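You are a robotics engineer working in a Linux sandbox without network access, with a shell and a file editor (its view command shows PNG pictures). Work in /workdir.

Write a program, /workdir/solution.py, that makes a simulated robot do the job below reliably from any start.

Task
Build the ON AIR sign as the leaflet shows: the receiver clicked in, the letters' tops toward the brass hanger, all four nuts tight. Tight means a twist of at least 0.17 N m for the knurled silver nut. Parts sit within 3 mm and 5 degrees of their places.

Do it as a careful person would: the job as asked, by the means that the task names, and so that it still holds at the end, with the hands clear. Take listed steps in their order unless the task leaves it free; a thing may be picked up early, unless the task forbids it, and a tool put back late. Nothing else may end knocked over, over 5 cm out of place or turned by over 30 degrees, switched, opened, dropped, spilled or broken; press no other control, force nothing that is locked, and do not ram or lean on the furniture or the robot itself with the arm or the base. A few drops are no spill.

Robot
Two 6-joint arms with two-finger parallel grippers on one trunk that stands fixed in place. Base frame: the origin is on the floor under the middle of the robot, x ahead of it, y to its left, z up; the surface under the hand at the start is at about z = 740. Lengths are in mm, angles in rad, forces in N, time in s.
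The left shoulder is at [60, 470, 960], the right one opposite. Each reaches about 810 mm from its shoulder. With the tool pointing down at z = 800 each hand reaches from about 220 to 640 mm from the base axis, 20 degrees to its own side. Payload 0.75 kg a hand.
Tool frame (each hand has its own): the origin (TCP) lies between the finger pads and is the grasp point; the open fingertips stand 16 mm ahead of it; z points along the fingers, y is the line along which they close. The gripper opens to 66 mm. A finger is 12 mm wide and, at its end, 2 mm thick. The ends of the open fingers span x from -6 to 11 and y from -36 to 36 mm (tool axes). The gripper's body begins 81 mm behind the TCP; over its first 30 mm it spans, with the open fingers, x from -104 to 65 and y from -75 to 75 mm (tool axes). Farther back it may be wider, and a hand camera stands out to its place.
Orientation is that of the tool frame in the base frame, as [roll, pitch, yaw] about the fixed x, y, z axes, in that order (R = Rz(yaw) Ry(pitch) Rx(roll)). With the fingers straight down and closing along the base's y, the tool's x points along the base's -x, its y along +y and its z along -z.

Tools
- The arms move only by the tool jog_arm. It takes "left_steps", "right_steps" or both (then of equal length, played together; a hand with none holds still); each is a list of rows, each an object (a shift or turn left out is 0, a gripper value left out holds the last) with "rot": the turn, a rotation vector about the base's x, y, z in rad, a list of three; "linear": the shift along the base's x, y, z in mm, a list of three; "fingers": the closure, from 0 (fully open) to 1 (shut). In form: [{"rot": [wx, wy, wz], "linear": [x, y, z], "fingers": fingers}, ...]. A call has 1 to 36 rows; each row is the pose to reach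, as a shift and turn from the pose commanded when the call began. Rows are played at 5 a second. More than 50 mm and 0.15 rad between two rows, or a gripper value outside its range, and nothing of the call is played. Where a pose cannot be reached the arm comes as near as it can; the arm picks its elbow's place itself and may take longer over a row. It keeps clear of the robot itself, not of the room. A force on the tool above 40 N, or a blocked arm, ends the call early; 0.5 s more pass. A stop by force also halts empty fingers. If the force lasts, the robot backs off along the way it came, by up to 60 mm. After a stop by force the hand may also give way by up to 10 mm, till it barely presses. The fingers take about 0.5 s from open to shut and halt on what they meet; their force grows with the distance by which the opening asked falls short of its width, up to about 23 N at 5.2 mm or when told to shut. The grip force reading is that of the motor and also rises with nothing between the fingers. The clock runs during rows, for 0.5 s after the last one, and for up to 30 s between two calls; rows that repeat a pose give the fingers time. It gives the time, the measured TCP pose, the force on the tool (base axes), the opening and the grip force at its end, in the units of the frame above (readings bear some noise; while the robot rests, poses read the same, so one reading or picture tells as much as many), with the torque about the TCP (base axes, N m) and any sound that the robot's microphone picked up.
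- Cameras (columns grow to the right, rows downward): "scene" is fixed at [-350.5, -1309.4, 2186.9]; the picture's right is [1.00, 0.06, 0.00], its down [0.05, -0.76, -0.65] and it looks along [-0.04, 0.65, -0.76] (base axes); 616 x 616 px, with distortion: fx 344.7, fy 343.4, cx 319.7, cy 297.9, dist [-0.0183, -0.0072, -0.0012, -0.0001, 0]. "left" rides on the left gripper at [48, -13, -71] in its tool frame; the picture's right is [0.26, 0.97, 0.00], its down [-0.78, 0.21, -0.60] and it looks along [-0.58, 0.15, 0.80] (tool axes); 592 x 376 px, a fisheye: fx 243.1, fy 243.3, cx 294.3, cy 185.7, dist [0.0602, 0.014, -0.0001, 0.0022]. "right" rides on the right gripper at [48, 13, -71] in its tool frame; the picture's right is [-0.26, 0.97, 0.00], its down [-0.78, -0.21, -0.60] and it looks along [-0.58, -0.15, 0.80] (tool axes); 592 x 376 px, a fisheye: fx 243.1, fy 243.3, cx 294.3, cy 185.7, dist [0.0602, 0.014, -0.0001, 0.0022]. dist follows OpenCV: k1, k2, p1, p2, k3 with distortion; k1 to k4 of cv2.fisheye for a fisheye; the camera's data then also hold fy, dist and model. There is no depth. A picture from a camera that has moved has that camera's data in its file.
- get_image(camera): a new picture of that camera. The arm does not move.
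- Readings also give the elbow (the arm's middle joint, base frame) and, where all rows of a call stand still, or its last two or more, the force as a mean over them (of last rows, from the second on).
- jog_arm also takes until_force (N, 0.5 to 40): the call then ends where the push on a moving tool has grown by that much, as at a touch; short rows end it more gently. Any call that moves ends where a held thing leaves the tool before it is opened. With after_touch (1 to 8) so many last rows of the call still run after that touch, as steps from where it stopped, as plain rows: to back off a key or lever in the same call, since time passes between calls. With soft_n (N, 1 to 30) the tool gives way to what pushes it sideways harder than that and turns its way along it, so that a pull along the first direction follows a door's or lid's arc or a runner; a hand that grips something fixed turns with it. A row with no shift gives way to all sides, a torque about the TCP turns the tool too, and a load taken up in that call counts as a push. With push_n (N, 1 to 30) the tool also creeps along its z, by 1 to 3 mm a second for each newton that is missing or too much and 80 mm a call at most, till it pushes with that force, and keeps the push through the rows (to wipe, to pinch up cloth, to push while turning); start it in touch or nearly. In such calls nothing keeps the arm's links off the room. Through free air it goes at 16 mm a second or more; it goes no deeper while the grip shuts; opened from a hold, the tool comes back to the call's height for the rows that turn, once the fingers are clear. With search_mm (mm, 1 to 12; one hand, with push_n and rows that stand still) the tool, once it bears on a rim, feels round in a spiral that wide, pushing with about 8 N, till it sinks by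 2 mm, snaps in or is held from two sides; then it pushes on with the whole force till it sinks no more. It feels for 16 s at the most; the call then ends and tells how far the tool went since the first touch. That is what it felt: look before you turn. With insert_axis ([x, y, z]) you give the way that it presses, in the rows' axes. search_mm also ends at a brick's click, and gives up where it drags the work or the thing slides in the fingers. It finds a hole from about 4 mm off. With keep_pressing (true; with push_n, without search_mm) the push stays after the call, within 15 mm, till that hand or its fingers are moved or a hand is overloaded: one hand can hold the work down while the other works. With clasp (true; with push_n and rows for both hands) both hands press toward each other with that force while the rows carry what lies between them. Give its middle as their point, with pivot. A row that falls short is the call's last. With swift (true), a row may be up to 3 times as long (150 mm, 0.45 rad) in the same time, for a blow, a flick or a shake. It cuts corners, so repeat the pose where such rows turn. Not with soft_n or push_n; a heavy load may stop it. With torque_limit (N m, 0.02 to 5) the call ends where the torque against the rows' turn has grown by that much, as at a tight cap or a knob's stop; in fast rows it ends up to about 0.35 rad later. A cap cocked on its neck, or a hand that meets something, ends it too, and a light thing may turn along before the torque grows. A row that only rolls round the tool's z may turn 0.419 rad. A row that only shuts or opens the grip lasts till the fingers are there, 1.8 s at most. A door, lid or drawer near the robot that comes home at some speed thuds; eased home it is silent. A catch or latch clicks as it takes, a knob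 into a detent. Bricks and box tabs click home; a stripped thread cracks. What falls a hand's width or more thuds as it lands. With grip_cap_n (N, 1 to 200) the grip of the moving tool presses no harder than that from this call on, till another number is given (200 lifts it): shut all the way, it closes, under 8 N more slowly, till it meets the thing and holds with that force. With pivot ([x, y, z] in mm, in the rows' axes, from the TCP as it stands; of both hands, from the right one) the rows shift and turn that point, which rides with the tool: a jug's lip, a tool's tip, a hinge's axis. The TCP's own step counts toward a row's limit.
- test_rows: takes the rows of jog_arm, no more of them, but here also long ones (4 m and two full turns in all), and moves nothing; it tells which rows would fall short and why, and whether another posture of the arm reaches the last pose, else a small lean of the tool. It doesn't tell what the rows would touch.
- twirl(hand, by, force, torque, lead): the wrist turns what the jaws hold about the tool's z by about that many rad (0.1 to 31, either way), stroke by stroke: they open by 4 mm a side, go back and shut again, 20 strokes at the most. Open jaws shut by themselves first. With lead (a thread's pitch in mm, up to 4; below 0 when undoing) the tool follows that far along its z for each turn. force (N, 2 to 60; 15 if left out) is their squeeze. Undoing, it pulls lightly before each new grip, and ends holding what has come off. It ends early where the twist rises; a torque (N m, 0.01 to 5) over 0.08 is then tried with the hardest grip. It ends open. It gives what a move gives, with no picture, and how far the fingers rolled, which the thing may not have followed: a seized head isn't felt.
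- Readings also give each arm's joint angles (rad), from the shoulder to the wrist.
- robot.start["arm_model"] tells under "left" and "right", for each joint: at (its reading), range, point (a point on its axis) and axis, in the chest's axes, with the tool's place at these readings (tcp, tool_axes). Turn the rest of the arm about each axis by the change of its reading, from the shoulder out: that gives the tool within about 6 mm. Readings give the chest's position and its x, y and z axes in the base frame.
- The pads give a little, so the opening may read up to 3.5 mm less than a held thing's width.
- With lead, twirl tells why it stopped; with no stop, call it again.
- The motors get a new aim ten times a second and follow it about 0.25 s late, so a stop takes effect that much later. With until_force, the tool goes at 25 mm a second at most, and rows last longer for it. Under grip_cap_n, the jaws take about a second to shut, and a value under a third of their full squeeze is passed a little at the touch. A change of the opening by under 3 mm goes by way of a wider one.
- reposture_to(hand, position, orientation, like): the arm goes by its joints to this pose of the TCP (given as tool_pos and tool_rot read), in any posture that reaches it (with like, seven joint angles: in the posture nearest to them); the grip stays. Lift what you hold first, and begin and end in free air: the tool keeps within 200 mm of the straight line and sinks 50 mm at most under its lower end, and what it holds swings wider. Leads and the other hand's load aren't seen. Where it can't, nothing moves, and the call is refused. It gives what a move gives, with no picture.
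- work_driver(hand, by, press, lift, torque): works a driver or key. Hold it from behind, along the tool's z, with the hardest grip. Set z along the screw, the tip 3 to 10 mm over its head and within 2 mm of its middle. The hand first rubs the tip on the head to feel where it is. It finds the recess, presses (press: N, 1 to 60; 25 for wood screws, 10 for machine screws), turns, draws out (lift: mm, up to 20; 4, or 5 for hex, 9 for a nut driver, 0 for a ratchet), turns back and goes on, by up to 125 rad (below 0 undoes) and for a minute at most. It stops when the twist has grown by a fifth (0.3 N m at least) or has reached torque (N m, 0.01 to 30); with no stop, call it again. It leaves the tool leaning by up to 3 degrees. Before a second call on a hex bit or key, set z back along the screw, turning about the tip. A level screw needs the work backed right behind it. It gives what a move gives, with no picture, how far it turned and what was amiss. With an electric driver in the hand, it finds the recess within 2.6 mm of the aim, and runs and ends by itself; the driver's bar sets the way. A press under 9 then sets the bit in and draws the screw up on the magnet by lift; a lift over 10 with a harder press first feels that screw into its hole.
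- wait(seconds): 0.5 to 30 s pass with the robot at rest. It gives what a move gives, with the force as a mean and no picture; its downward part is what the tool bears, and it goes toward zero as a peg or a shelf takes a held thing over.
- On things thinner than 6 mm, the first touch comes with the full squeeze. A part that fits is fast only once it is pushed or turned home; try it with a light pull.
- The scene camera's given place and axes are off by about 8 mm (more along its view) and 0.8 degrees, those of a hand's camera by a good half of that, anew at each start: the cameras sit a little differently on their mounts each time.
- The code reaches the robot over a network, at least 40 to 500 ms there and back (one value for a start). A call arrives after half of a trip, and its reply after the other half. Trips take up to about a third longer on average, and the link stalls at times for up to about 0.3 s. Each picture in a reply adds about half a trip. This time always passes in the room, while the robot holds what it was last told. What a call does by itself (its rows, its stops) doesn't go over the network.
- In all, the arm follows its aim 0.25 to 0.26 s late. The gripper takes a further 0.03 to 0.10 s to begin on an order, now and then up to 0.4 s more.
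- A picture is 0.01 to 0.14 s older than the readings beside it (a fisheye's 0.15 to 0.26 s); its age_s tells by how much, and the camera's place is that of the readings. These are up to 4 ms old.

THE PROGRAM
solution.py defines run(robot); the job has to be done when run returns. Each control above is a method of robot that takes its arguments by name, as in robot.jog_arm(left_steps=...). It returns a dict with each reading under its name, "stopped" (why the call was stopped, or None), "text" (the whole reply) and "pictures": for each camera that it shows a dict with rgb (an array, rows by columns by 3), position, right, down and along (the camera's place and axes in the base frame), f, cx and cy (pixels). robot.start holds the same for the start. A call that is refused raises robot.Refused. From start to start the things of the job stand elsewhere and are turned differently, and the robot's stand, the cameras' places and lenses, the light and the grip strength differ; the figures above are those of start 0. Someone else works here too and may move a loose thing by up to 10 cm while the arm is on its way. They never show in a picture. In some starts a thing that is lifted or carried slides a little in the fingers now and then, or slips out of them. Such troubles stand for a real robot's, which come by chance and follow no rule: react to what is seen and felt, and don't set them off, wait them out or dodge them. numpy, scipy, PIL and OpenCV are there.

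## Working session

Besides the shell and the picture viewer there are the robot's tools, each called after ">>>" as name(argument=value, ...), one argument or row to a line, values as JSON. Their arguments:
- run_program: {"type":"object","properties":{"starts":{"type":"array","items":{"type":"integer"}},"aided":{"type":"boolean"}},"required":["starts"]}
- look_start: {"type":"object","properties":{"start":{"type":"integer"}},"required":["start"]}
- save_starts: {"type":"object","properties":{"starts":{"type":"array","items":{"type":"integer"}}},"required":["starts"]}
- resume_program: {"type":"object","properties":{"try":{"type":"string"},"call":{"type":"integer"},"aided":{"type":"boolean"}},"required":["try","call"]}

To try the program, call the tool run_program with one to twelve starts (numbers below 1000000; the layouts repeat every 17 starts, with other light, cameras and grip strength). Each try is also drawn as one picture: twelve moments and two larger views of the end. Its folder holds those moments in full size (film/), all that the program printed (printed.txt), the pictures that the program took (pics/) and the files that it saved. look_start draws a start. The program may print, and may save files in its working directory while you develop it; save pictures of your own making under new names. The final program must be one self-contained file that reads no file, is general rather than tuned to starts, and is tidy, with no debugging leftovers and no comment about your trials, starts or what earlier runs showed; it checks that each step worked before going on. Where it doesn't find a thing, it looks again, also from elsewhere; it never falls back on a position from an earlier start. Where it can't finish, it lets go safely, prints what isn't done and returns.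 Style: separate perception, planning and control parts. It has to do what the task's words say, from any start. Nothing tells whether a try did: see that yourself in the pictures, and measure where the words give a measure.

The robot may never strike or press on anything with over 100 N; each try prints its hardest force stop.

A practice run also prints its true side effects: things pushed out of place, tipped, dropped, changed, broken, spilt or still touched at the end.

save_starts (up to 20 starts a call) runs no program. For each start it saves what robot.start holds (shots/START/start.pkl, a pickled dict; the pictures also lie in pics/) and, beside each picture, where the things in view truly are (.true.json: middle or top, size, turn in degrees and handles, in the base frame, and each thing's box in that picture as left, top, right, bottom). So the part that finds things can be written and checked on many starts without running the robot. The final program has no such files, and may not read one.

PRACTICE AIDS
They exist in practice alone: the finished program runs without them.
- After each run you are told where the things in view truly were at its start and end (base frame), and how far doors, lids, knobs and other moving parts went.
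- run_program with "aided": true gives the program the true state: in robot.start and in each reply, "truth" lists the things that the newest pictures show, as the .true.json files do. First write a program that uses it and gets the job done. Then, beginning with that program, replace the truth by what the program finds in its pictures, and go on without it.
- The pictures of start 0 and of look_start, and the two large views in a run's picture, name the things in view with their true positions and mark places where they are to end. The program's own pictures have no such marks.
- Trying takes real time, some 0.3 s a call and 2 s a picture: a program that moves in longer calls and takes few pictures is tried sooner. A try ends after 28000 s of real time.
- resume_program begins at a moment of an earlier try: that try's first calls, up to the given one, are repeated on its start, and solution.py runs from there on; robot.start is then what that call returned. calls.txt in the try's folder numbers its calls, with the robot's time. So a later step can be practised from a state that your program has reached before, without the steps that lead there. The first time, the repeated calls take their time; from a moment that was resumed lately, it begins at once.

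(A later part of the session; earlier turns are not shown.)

View /workdir/ends027.png

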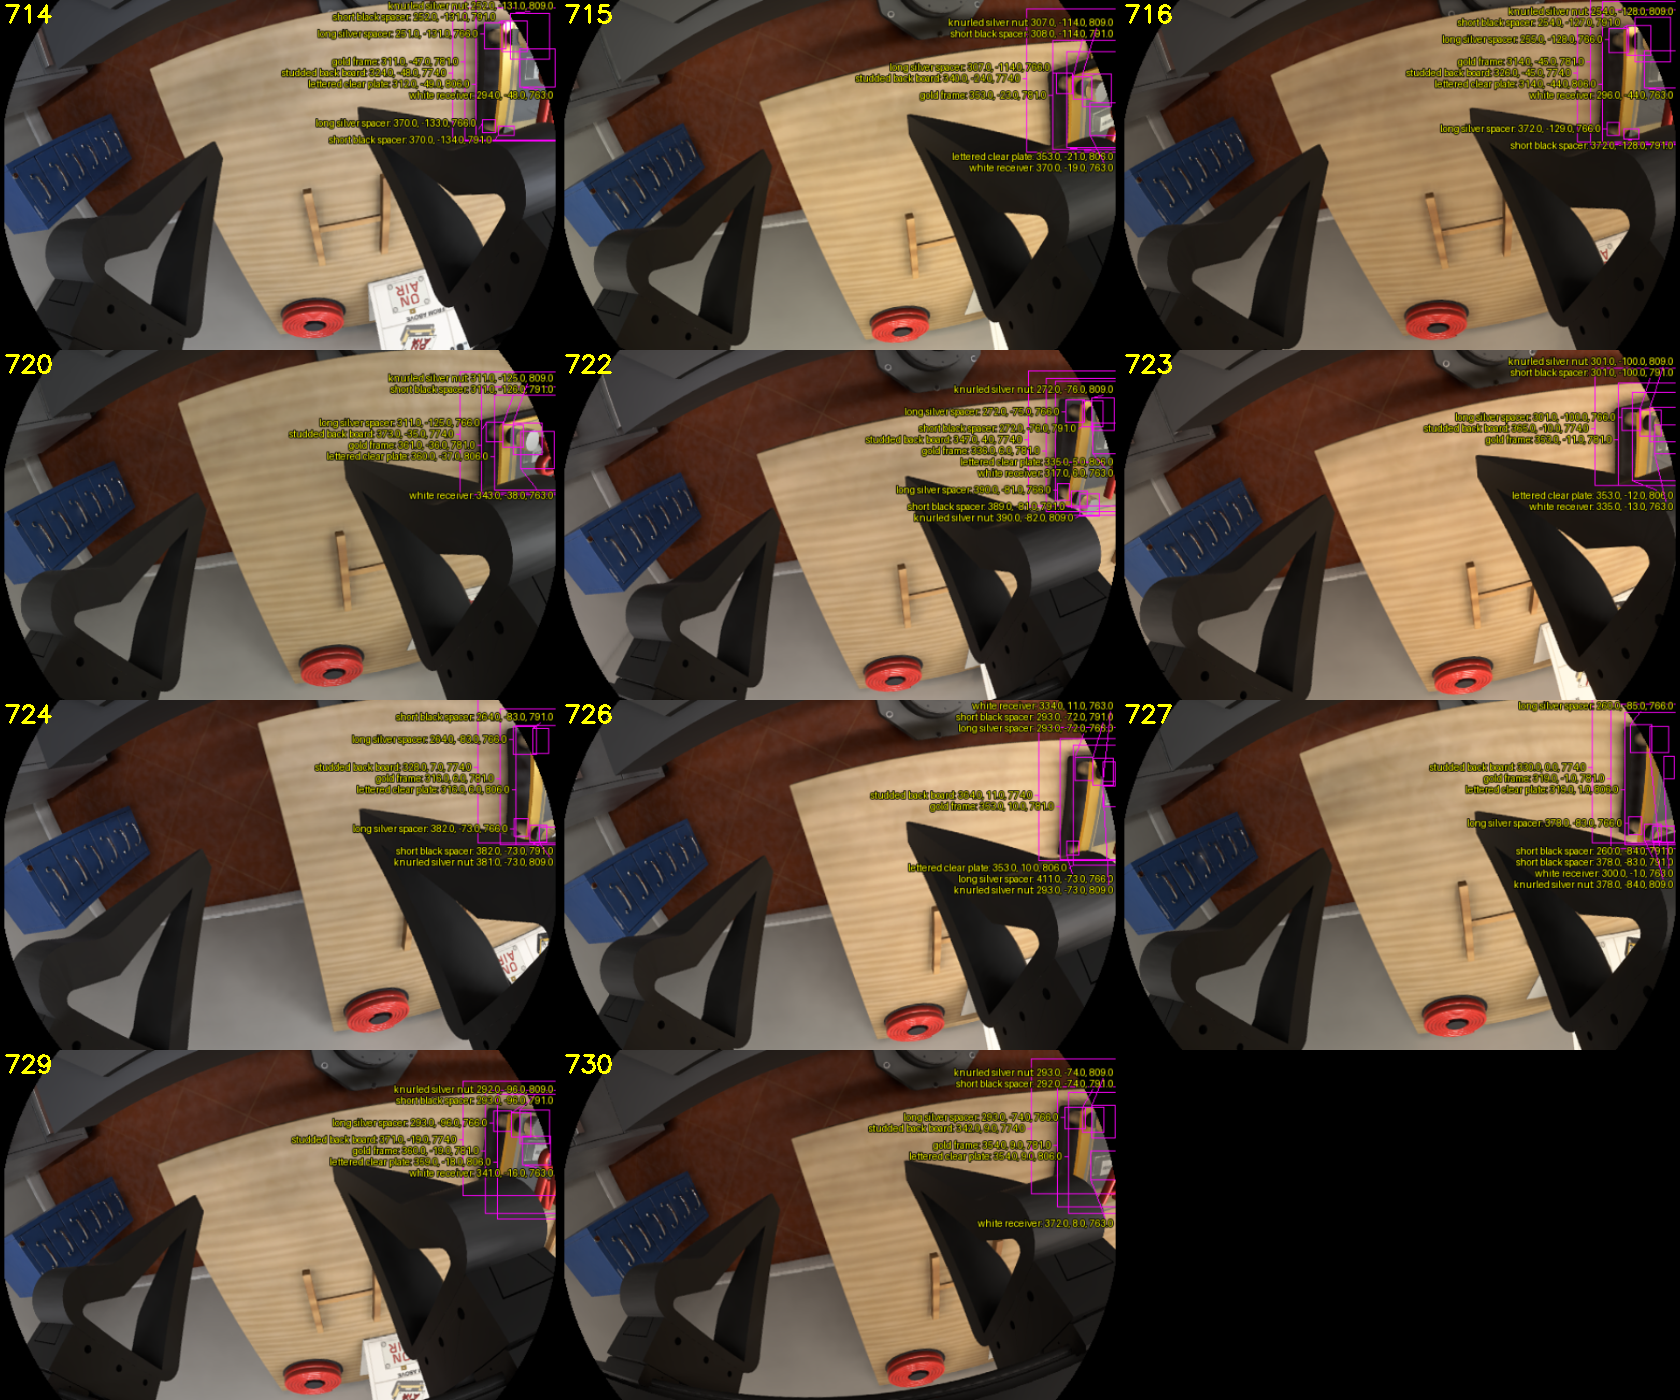

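```bash
cd /workdir; python - <<'E'
import cv2,numpy as np,glob,re
def pics(s):
    fs=glob.glob(f'runs/027_start{s}/pics/*.png')
    return sorted([(int(f.split('/')[-1].split('_')[0]),f) for f in fs if 'scene' not in f])
ims=[]
for s in [715,724,730]:
    for n,f in pics(s)[-3:]:
        im=cv2.imread(f); cv2.putText(im,f"{s}:{n}",(4,22),0,0.7,(0,255,255),2); ims.append(im)
cv2.imwrite('last027.png',np.vstack([np.hstack(ims[i:i+3]) for i in range(0,9,3)]))
ims=[]
for n,f in pics(719):
    if 795<=n<=858:
        im=cv2.resize(cv2.imread(f),(444,282)); cv2.putText(im,f"{n}{f.split('_')[-1][0]}",(4,22),0,0.7,(0,255,255),2); ims.append(im)
while len(ims)%4: ims.append(np.zeros_like(ims[0]))
cv2.imwrite('fail719.png',np.vstack([np.hstack(ims[i:i+4]) for i in range(0,len(ims),4)]))
ims=[]
for s in [715,724,730]:
    im=cv2.imread(f'runs/027_start{s}/film.png')[600:1000,120:520]
    ims.append(cv2.resize(im[120:300,0:300],(900,540),interpolation=cv2.INTER_CUBIC))
cv2.imwrite('scene027.png',np.vstack(ims))
E
```

```text
(no output)
```

View /workdir/last027.png

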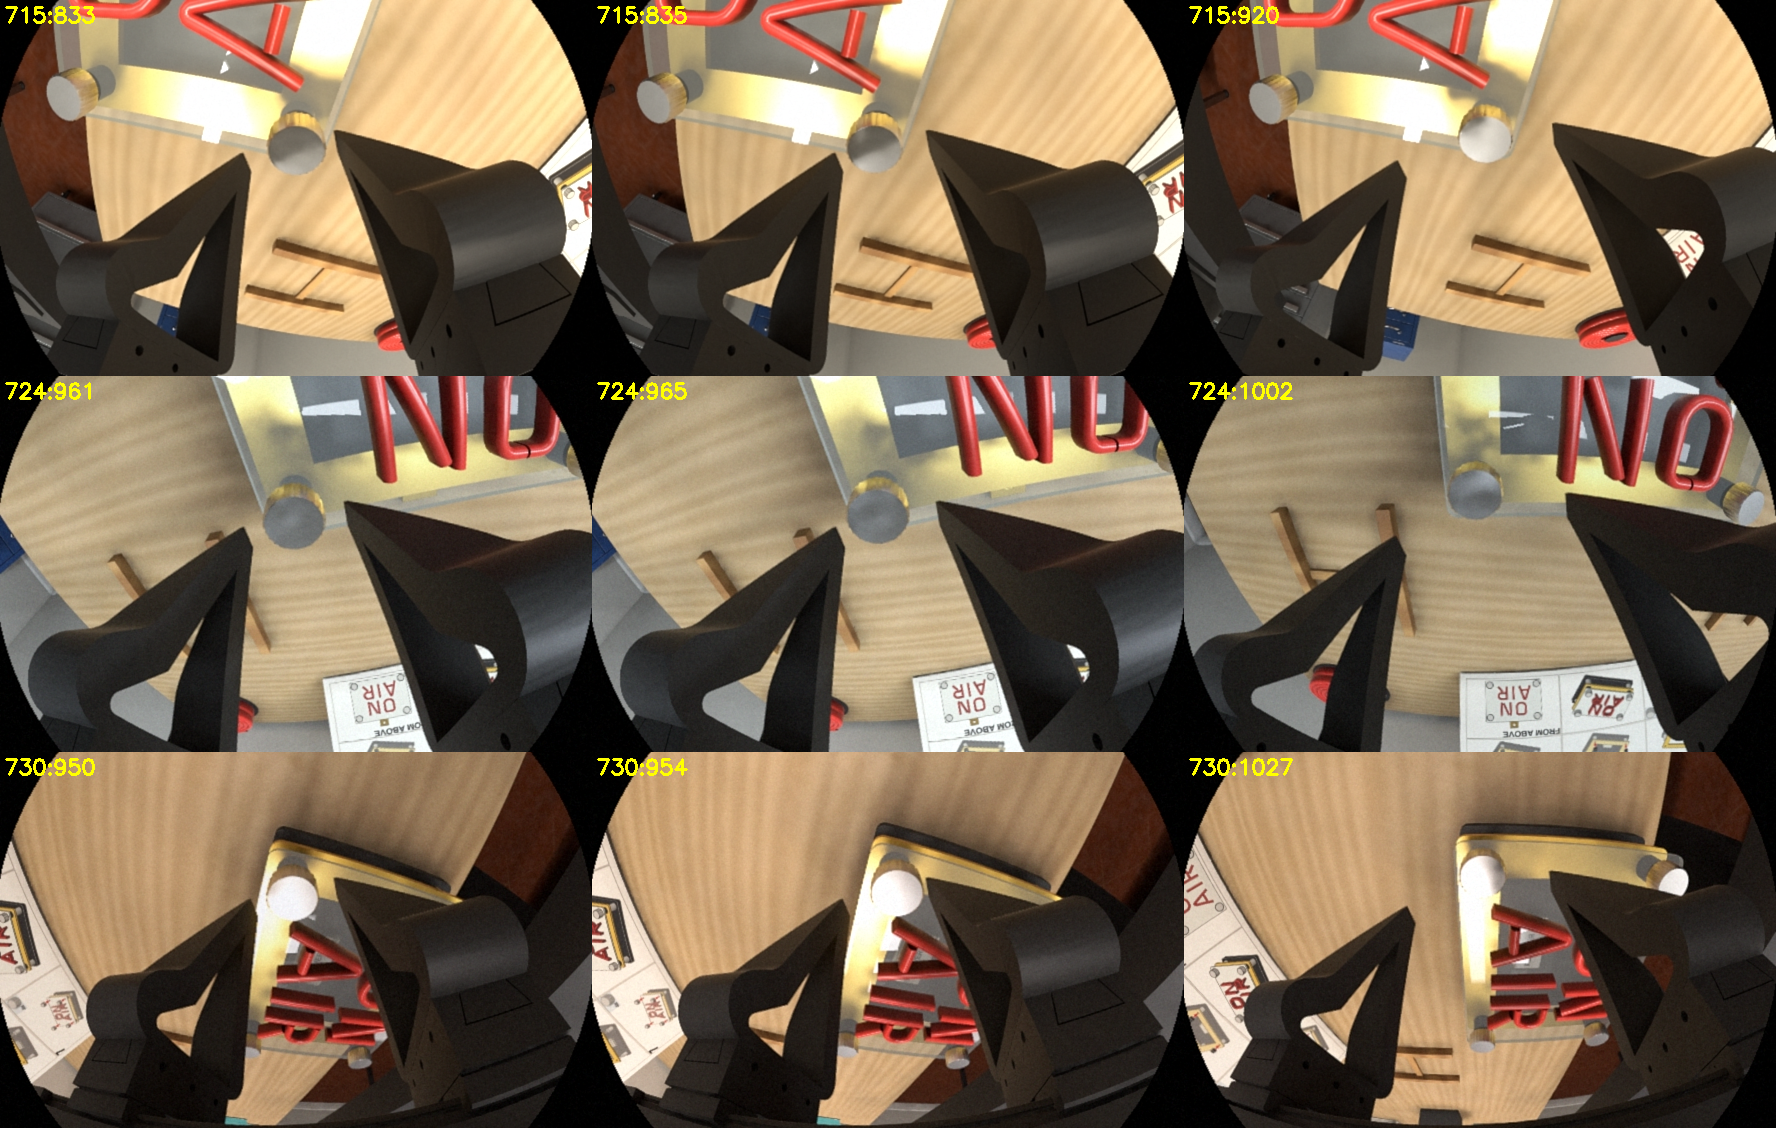

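View /workdir/fail719.png

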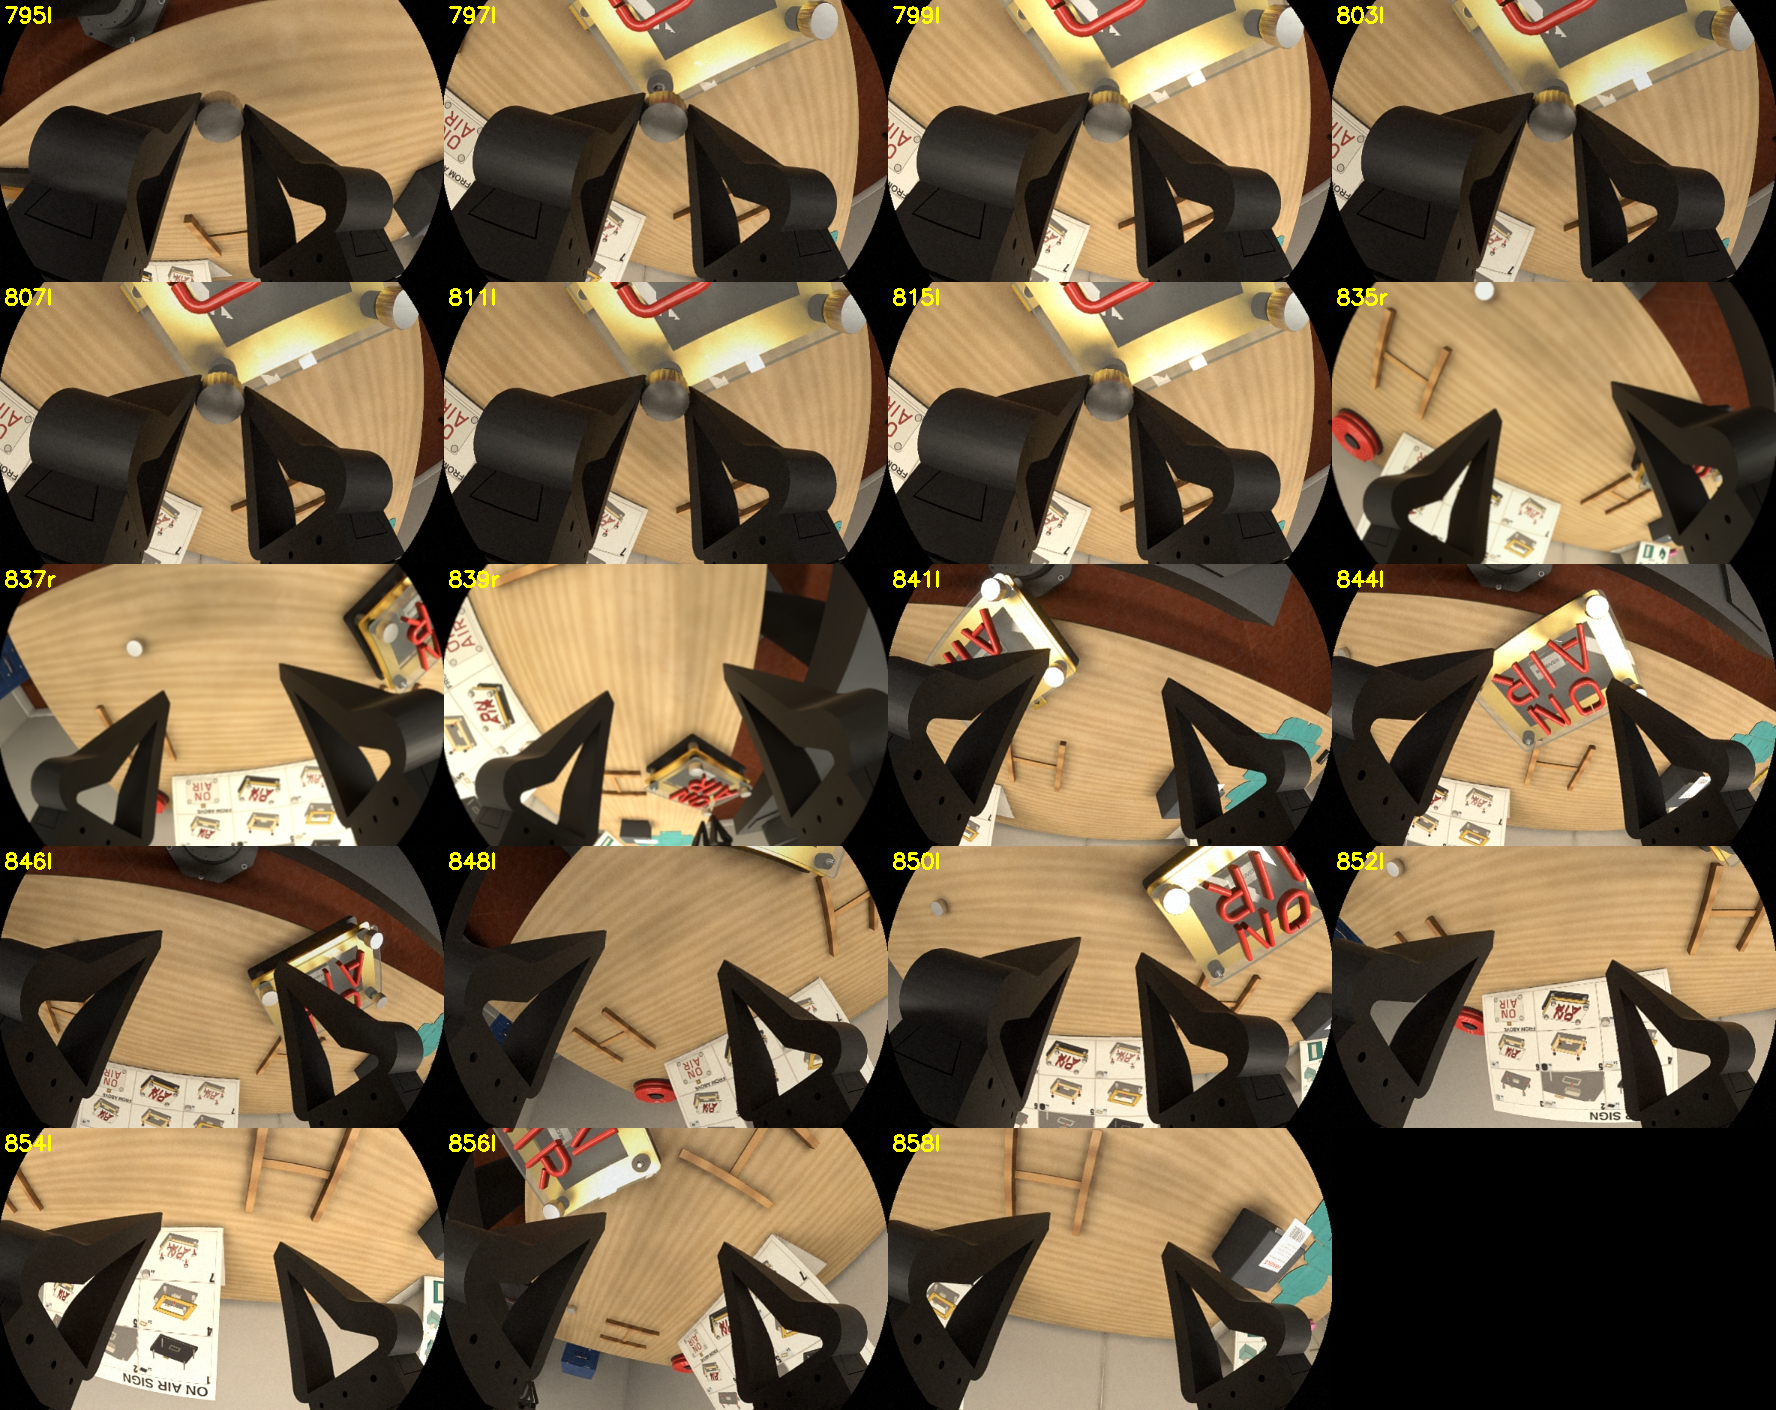

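```bash
cd /workdir; grep -n "^def \|^class \|    def " solution.py | sed -n '1,260p' | awk -F: '$1>1300' | cut -c1-130
```

```text
1304:def gripper_points(gap, camera=True):
1313:def stand_gap(tool):
1319:def load_points(load):
1328:def pinch(xy, tips, yaw, lean=0.0, along=2.5):
1335:class Grasp:
1351:def cheapest(options):
1357:class Planner:
1366:    def __init__(self, calibration, scene):
1369:    def relief(self, *without):
1372:    def distance(self, hand, xy):
1375:    def nearer_hand(self, xy):
1378:    def strain(self, hand, tool, rises=(0.0, 80.0)):
1397:    def crowding(relief, tool, opening):
1405:    def _grasp(self, hand, thing, tool, width, relief):
1413:    def part_grasp(self, hand, part, lean, relief):
1424:    def panel_grasps(self, panel):
1435:    def grasp_towards(self, kind, grasps, place):
1441:    def panel_grasp(self, panel):
1445:    def board_grasp(self, board, goal):
1461:    def reaches(self, board):
1466:    def brink(self, board):
1470:    def board_in_reach(self, reach):
1474:    def site_cost(self, board, panel_grasps):
1486:    def sweep(route):
1491:    def in_the_way(self, sweep):
1497:    def route(self):
1519:    def hands_for(self, kind, stud):
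1524:    def next_part(self, kind, studs):
1536:    def hindrances(self, part):
1545:    def taker(self, part):
1550:    def panel_aside(self, panel, keep_free):
1571:    def transfer(self, part, taker, keep_free=None):
1600:    def seat_for(self, hand, load, stud):
1618:    def roll_window(self, hand, tool, stud):
1627:    def reach_for(self, kind, stud, tips, along):
1634:    def viewpoint(self, xy, turn=0.0):
1644:    def path(self, hand, start, goal, points, relief):
1665:class Trouble(Exception):
1669:class Knock(Trouble):
1674:class Slack:
1682:class Arms:
1689:    def __init__(self, robot, calibration):
1702:    def _camera_pose(picture):
1706:    def _read(self, reply):
1716:    def tool(self, hand):
1719:    def gap(self, hand):
1722:    def look(self, hand):
1729:    def prepare(self, view):
1738:    def _sag(self, hand, q):
1745:    def _commanded(self, hand, q, lag=0.0):
1748:    def _felt_lag(self, hand):
1753:    def _jog(self, hand, rows, opening=None, **options):
1777:    def _play(self, hand, aims, opening, trust):
1788:    def _through(self, hand, targets, opening=None, trust=0.5):
1802:    def follow(self, hand, path, pace, opening=None):
1816:    def move(self, hand, goal, pace=20.0, opening=None):
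1819:    def rise(self, hand, height, pace=12.0):
1822:    def _corrections(self, hand, goal, point, slack):
1846:    def settle(self, hand, goal, slack, point=(0, 0, 0), tries=6):
1855:    def dip_line(self, hand, point):
1860:    def dip(self, hand, depth, point):
1866:    def relax(self, hand):
1871:    def set_opening(self, hand, opening):
1874:    def press(self, hand, force):
1878:    def feel_in(self, hand, width):
1882:    def roll_room(self, hand):
1885:    def twist(self, hand):
1890:    def spin(self, hand, angle, opening, pace, limit=None, along=0.0):
1905:class Load(Thing):
1913:    def overhang(self):
1919:class Handler:
1930:    def __init__(self, robot):
1939:    def travel(self, hand, goal, opening=None):
1951:    def park(self, hand):
1954:    def look_at(self, xy, turn):
1959:    def look_again(self, xy):
1962:    def look_over_table(self):
1971:    def survey(self):
1984:    def sight(self, hand, insist=False):
1994:    def find_board(self):
2005:    def refit(self, view, thing, span):
2017:    def grips(self, grasp):
2020:    def close_on(self, grasp, kind):
2025:    def take(self, thing, grasp):
2055:    def holds(self, hand):
2058:    def check_load(self, hand, view):
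2067:    def check_place(self, hand, place):
2081:    def put_down(self, hand, place):
2102:    def shift(self, thing, keep_free=None, taker=None):
2116:    def withdraw(self, hand, room=8.0):
2131:    def let_go(self, hand):
2143:    def free_hands(self):
2153:    def allow_for(self, kind, stud):
2164:    def recover(self):
2184:class Builder(Handler):
2200:    def __init__(self, robot):
2206:    def slide_board(self, goal):
2227:    def bring_board(self):
2248:    def leave(self, hand, room=8.0):
2256:    def depths(self, hand, seat):
2262:    def aim(self, hand, seat):
2277:    def enter(self, hand, seat, width):
2290:    def resists_pull(self, hand, seat):
2302:    def introduce(self, hand, seat):
2318:    def lower(self, hand, seat):
2332:    def start_nut(self, hand, seat, stud):
2344:    def keep_height(self, hand):
2351:    def wind_back(self, hand, stud):
2360:    def stroke(self, hand, stud, angle, pace):
2370:    def tighten(self, hand, stud):
2384:    def click_in(self, hand):
2391:    def fasten(self, hand, kind, stud):
2404:    def fit(self, thing, grasp, stud=None):
```

```bash
cd /workdir; python - <<'E'
import cv2,numpy as np,glob,re
def pics(s):
    fs=glob.glob(f'runs/027_start{s}/pics/*.png')
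    return sorted([(int(f.split('/')[-1].split('_')[0]),f) for f in fs if 'scene' not in f])
ims=[]
for s in [715,724]:
    P=pics(s)
    # pictures after long runs of moves without pictures (nut turning), and the next two
    idx=[i for i in range(1,len(P)) if P[i][0]-P[i-1][0]>25][-4:]
    sel=[]
    for i in idx:
        for j in (i,i+1):
            if j<len(P): sel.append(P[j])
    for n,f in sel[:8]:
        im=cv2.resize(cv2.imread(f),(444,282)); cv2.putText(im,f"{s}:{n}{f.split('_')[-1][0]}",(4,22),0,0.7,(0,255,255),2); ims.append(im)
    while len(ims)%4: ims.append(np.zeros_like(ims[0]))
cv2.imwrite('nuts027.png',np.vstack([np.hstack(ims[i:i+4]) for i in range(0,len(ims),4)]))
E
```

```text
(no output)
```

View /workdir/nuts027.png

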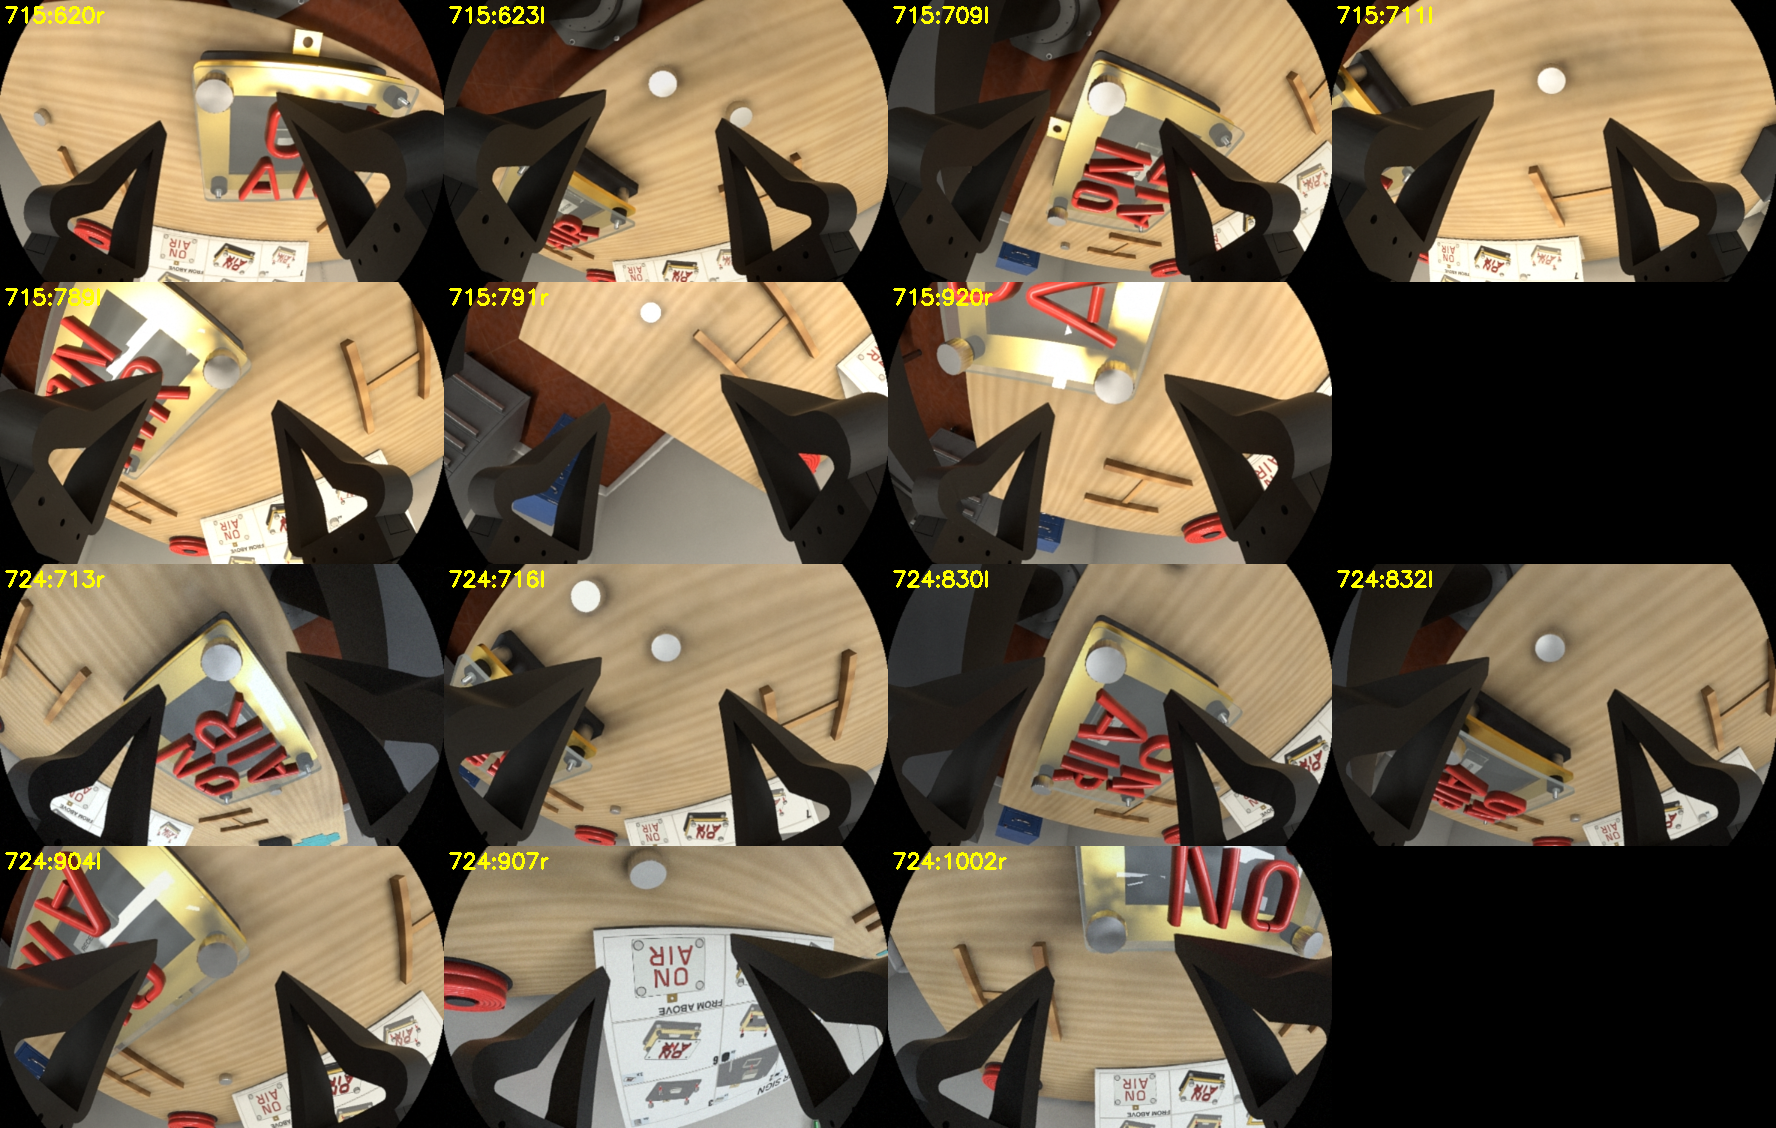

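```bash
cd /workdir; sed -n '1665,1903p' solution.py
```

```text
class Trouble(Exception):
    """A step did not work out."""


class Knock(Trouble):
    """The tool ran into something."""


@dataclass
class Slack:
    """How far a tool may be from its goal."""
    shift: float
    height: float
    lean: float
    yaw: float


class Arms:
    """Moves the arms in true poses, making up for their calibrated errors and their joints' friction."""

    # How far each joint gives way to a load, in rad for each N m.
    GIVE = np.array([0.012, 0.0045, 0.0033, 0.014, 0.008, 0.0])
    SHOULDER = np.eye(6)[1]

    def __init__(self, robot, calibration):
        self.robot, self.calibration = robot, calibration
        self.q, self.reading, self.clicked, self._blind = {}, None, False, {}
        # What the readings don't tell: how far the joints trail their commands, and which way each tool
        # is commanded to point (with the number of readings that this rests on).
        self.lag = {hand: np.zeros(6) for hand in HANDS}
        self.axis = {hand: (-UP, 5) for hand in HANDS}
        self._read(robot.start)
        self.nominal_mount = {hand: inverse(calibration.kinematics[hand].forward(self.q[hand]))
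                              @ self._camera_pose(robot.start["pictures"][hand]) for hand in HANDS}
        calibration.mount = dict(self.nominal_mount)

    @staticmethod
    def _camera_pose(picture):
        axes = Rotation.from_matrix(np.c_[picture["right"], picture["down"], picture["along"]]).as_matrix()
        return pose(picture["position"], axes)

    def _read(self, reply):
        self.reading = reply
        for sound in re.findall("snap|pop", str(reply.get("heard"))):
            self.clicked = sound == "snap"
        for hand in HANDS:
            axes = Rotation.from_euler("xyz", reply[hand + "_tool_rot"]).as_matrix()
            q = self.calibration.kinematics[hand].backward(pose(reply[hand + "_tool_pos"], axes))
            self.q[hand] = np.delete(reply[hand + "_joint angles"], 2) if q is None else q
        return reply

    def tool(self, hand):
        return self.calibration.tool(hand, self.q[hand])

    def gap(self, hand):
        return self.reading[hand + "_finger_gap"]

    def look(self, hand):
        picture = self.robot.get_image(camera=hand)["pictures"][hand]
        q = self.calibration.kinematics[hand].backward(self._camera_pose(picture) @ inverse(self.nominal_mount[hand]))
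        self.q[hand] = self.q[hand] if q is None else q
        image = cv2.GaussianBlur(np.asarray(picture["rgb"], np.float32), (0, 0), 0.7)
        return self.prepare(View(hand, self.q[hand], self.gap(hand), Lens(picture), image))

    def prepare(self, view):
        mount = self.calibration.mount[view.hand]
        key = (round(view.gap), mount.tobytes())
        if key not in self._blind:
            self._blind[key] = view.lens.blind(mount, view.gap)
        view.blind = self._blind[key]
        view.wood = table_colour(view, self.calibration.camera(view))
        return view

    def _sag(self, hand, q):
        """How far the joints' commands lie from their readings by gravity, and by friction on top of that."""
        kinematics = self.calibration.kinematics[hand]
        reach = norm((carry(kinematics.forward(q), -kinematics.HAND * UP) - kinematics.shoulder)[:2]) / 500
        return (np.array([0.0, 0.005 - 0.0256 * reach, -0.013, -0.001, 0.004, 0.005]),
                np.array([0.0035, 0.0139 * reach - 0.001, 0.0075, 0.0025, 0.0025, 0.0048]))

    def _commanded(self, hand, q, lag=0.0):
        return self.calibration.kinematics[hand].forward(q + self._sag(hand, q)[0] + lag)

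    def _felt_lag(self, hand):
        """How far the joints trail their commands, going by the load on the motors."""
        load = np.r_[np.divide(self.reading[hand + "_wrist_force"], 1000), self.reading[hand + "_moment"]]
        return -self.GIVE * (load @ self.calibration.kinematics[hand].slopes(self.q[hand], np.zeros(3)))

    def _jog(self, hand, rows, opening=None, **options):
        """Plays rows. Tells whether they ended early as one of the options asks; any other early end is a trouble."""
        if opening is not None:
            rows = [dict(row, fingers=float(np.clip(1 - opening / OPEN, 0, 1))) for row in rows]
        before, lag, (axis, count) = self.q[hand], self.lag[hand], self.axis[hand]
        try:
            reply = self._read(self.robot.jog_arm(**{hand + "_steps": rows}, **options))
        except self.robot.Refused as refusal:
            raise Trouble(f"a move was refused: {refusal}") from refusal
        q, stop, short = self.q[hand], reply["stopped"], "out of reach" in reply["text"]
        if stop or short or "push_n" in options:
            self.lag[hand] = np.zeros(6) if stop else self._felt_lag(hand)
            self.axis[hand] = self._commanded(hand, q, self.lag[hand])[:3, 2], 1
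        else:
            left = lag + before - q
            self.lag[hand] = np.r_[left[:3], np.clip(left, np.minimum(lag, 0), np.maximum(lag, 0))[3:]]
            axis = count * rot(rows[-1].get("rot", np.zeros(3))) @ axis + self._commanded(hand, q)[:3, 2]
            self.axis[hand] = axis / norm(axis), count + 1
        if short:
            raise Trouble(f"the {hand} arm fell short of a pose")
        if stop and "push_n" not in options and not ("torque_limit" in options and "torque grew" in stop):
            raise (Trouble if "left the tool" in stop else Knock)(f"the {hand} arm {stop.split(';')[0].split(' (the')[0]}")
        return bool(stop)

    def _play(self, hand, aims, opening, trust):
        """Aims the joints at these readings, a row each. `trust`: the share of a miss that is taken for lag."""
        origin = self._commanded(hand, self.q[hand], self.lag[hand])
        commands = [self._commanded(hand, q) for q in aims]
        first = step_between(origin, commands[0])
        if norm(first[:3]) > 40 or norm(first[3:]) > 0.12:
            commands.insert(0, blend(origin, commands[0], 0.5))
        self._jog(hand, [{"linear": (command[:3, 3] - origin[:3, 3]).tolist(),
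                          "rot": rotvec(command[:3, :3] @ origin[:3, :3].T).tolist()} for command in commands], opening)
        self.lag[hand] = trust * np.clip(aims[-1] - self.q[hand], -0.06, 0.06)

    def _through(self, hand, targets, opening=None, trust=0.5):
        """Leads each joint by its friction while it moves, and leaves it unloaded at the end."""
        aims, previous, lead = [], self.q[hand], np.zeros(6)
        for q in targets:
            moving = np.abs(q - previous) > 0.0007
            lead = np.where(moving, np.sign(q - previous), lead)
            previous = np.where(moving, q, previous)
            aims.append(q + lead * self._sag(hand, q)[1])
        aims += [aims[-1], aims[-1], targets[-1]]
        while aims:
            count = 30 if len(aims) > 35 else 35
            batch, aims = aims[:count], aims[count:]
            self._play(hand, batch, opening, 1.0 if aims else trust)

    def follow(self, hand, path, pace, opening=None):
        """Moves along these tool poses, `pace` mm a row at the most."""
        lengths = [max(norm(step[:3]), norm(step[3:]) * 320, 1e-6) for step in map(step_between, path, path[1:])]
        marks = np.r_[0, np.cumsum(lengths)]
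        count = int(np.ceil(marks[-1] / pace))
        strides = np.r_[0.35, 0.8, np.ones(count - 2), 0.8, 0.35, 0.1] if count > 2 else np.ones(count)
        targets = []
        for mark in np.cumsum(strides) / strides.sum() * marks[-1]:
            i = min(np.searchsorted(marks, mark) - 1, len(lengths) - 1)
            targets.append(self.calibration.joints(hand, blend(path[i], path[i + 1], (mark - marks[i]) / lengths[i])))
        if any(q is None for q in targets):
            raise Trouble("a pose was out of reach")
        self._through(hand, targets, opening)

    def move(self, hand, goal, pace=20.0, opening=None):
        self.follow(hand, [self.tool(hand), goal], pace, opening)

    def rise(self, hand, height, pace=12.0):
        self.move(hand, raised(self.tool(hand), height), pace)

    def _corrections(self, hand, goal, point, slack):
        """The joint changes that bring a point on the tool to its place; joints that are near enough rest."""
        q, aim = self.q[hand], self.calibration.joints(hand, goal)
        if aim is None:
            raise Trouble("a pose was out of reach")
        slopes = self.calibration.kinematics[hand].slopes(q, point)[[0, 1, 2, 5]]
        change = np.where(np.abs(aim - q) > slack.lean, aim - q, 0.0)
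        free = [0, 1, 2, 5]
        change[free] = 0
        miss = np.r_[carry(goal, point) - carry(self.tool(hand), point), rotvec(goal[:3, :3] @ self.tool(hand)[:3, :3].T)[2]]
        change[free] = np.linalg.solve(slopes[:, free], miss - slopes @ change)
        if abs(change[5]) < slack.yaw:
            change[5] = 0
            change[:3] = np.linalg.solve(slopes[:3, :3], miss[:3] - slopes[:3, 3:] @ change[3:])
        dip = slopes[:3, 1] / norm(slopes[:3, 1])
        if abs(change[0]) * norm(slopes[:3, 0]) < slack.shift:
            change[0] = 0
        if abs(change[2]) * norm(np.cross(slopes[:3, 2], dip)) < slack.shift:
            change[2] = 0
        change[1] = (miss[2] - np.delete(slopes[2] * change, 1).sum()) / slopes[2, 1]
        if abs(change[1] * slopes[2, 1]) < slack.height:
            change[1] = 0
        return change

    def settle(self, hand, goal, slack, point=(0, 0, 0), tries=6):
        """Nudges the joints one by one till the tool is there. Gives the number of nudges."""
        for nudges in range(tries):
            change, before = self._corrections(hand, goal, point, slack), self.q[hand]
            if not change.any():
                return nudges
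            self._through(hand, [before + change * share for share in (0.6, 1.0)])
        return tries

    def dip_line(self, hand, point):
        """The way that a point on the tool goes for each mm that the shoulder alone lowers it."""
        slope = self.calibration.kinematics[hand].slopes(self.q[hand], point)[:3, 1]
        return slope / -slope[2]

    def dip(self, hand, depth, point):
        """Lowers the tool by the shoulder joint alone, which keeps it to its line within a fraction of a mm."""
        slope = self.calibration.kinematics[hand].slopes(self.q[hand], point)[2, 1]
        change = -depth / slope * self.SHOULDER
        self._through(hand, [self.q[hand] + share * change for share in np.linspace(0.1, 1, 5)], trust=1.0)

    def relax(self, hand):
        """Stops pushing on what the tool touches."""
        self.lag[hand] = self._felt_lag(hand)
        self._through(hand, [self.q[hand]])

    def set_opening(self, hand, opening):
        self._jog(hand, [{}] * 3, opening)

    def press(self, hand, force):
        """Presses along the fingers with this force."""
        self._jog(hand, [{}] * 8, push_n=force)

    def feel_in(self, hand, width):
        """Presses down and feels round for the hole."""
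        self._jog(hand, [{}] * 3, push_n=9, search_mm=width, insert_axis=[0, 0, -1])

    def roll_room(self, hand):
        return self.calibration.kinematics[hand].roll_room(self.q[hand])

    def twist(self, hand):
        """The torque on the wrist against a clockwise turn, its own friction included."""
        axis = self.calibration.kinematics[hand].forward(self.q[hand])[:3, 2]
        return -float(axis @ self.reading[hand + "_moment"])

    def spin(self, hand, angle, opening, pace, limit=None, along=0.0):
        """Sets the opening, then turns the tool clockwise by its wrist alone, about the point `along` between the
        fingertips. Tells whether it met the twist `limit`."""
        kinematics = self.calibration.kinematics[hand]
        wrist = -kinematics.HAND * self.axis[hand][0]
        axis = kinematics.forward(self.q[hand])[:3, 0] * along + FINGERTIP * self.axis[hand][0] - wrist
        turns = np.outer(wrapped(np.r_[0, np.linspace(0, angle, int(abs(angle) / pace) + 2)]), axis / norm(axis))
        rows = [{"rot": turn.tolist(), "linear": (wrist - rot(turn) @ wrist).tolist()} for turn in turns]
        stopped = self._jog(hand, rows, opening, **({"torque_limit": limit} if limit else {}))
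        friction = self._sag(hand, self.q[hand])[1] * self.SHOULDER
        self.lag[hand] = np.clip(self.lag[hand], -friction, friction)
        return stopped
```

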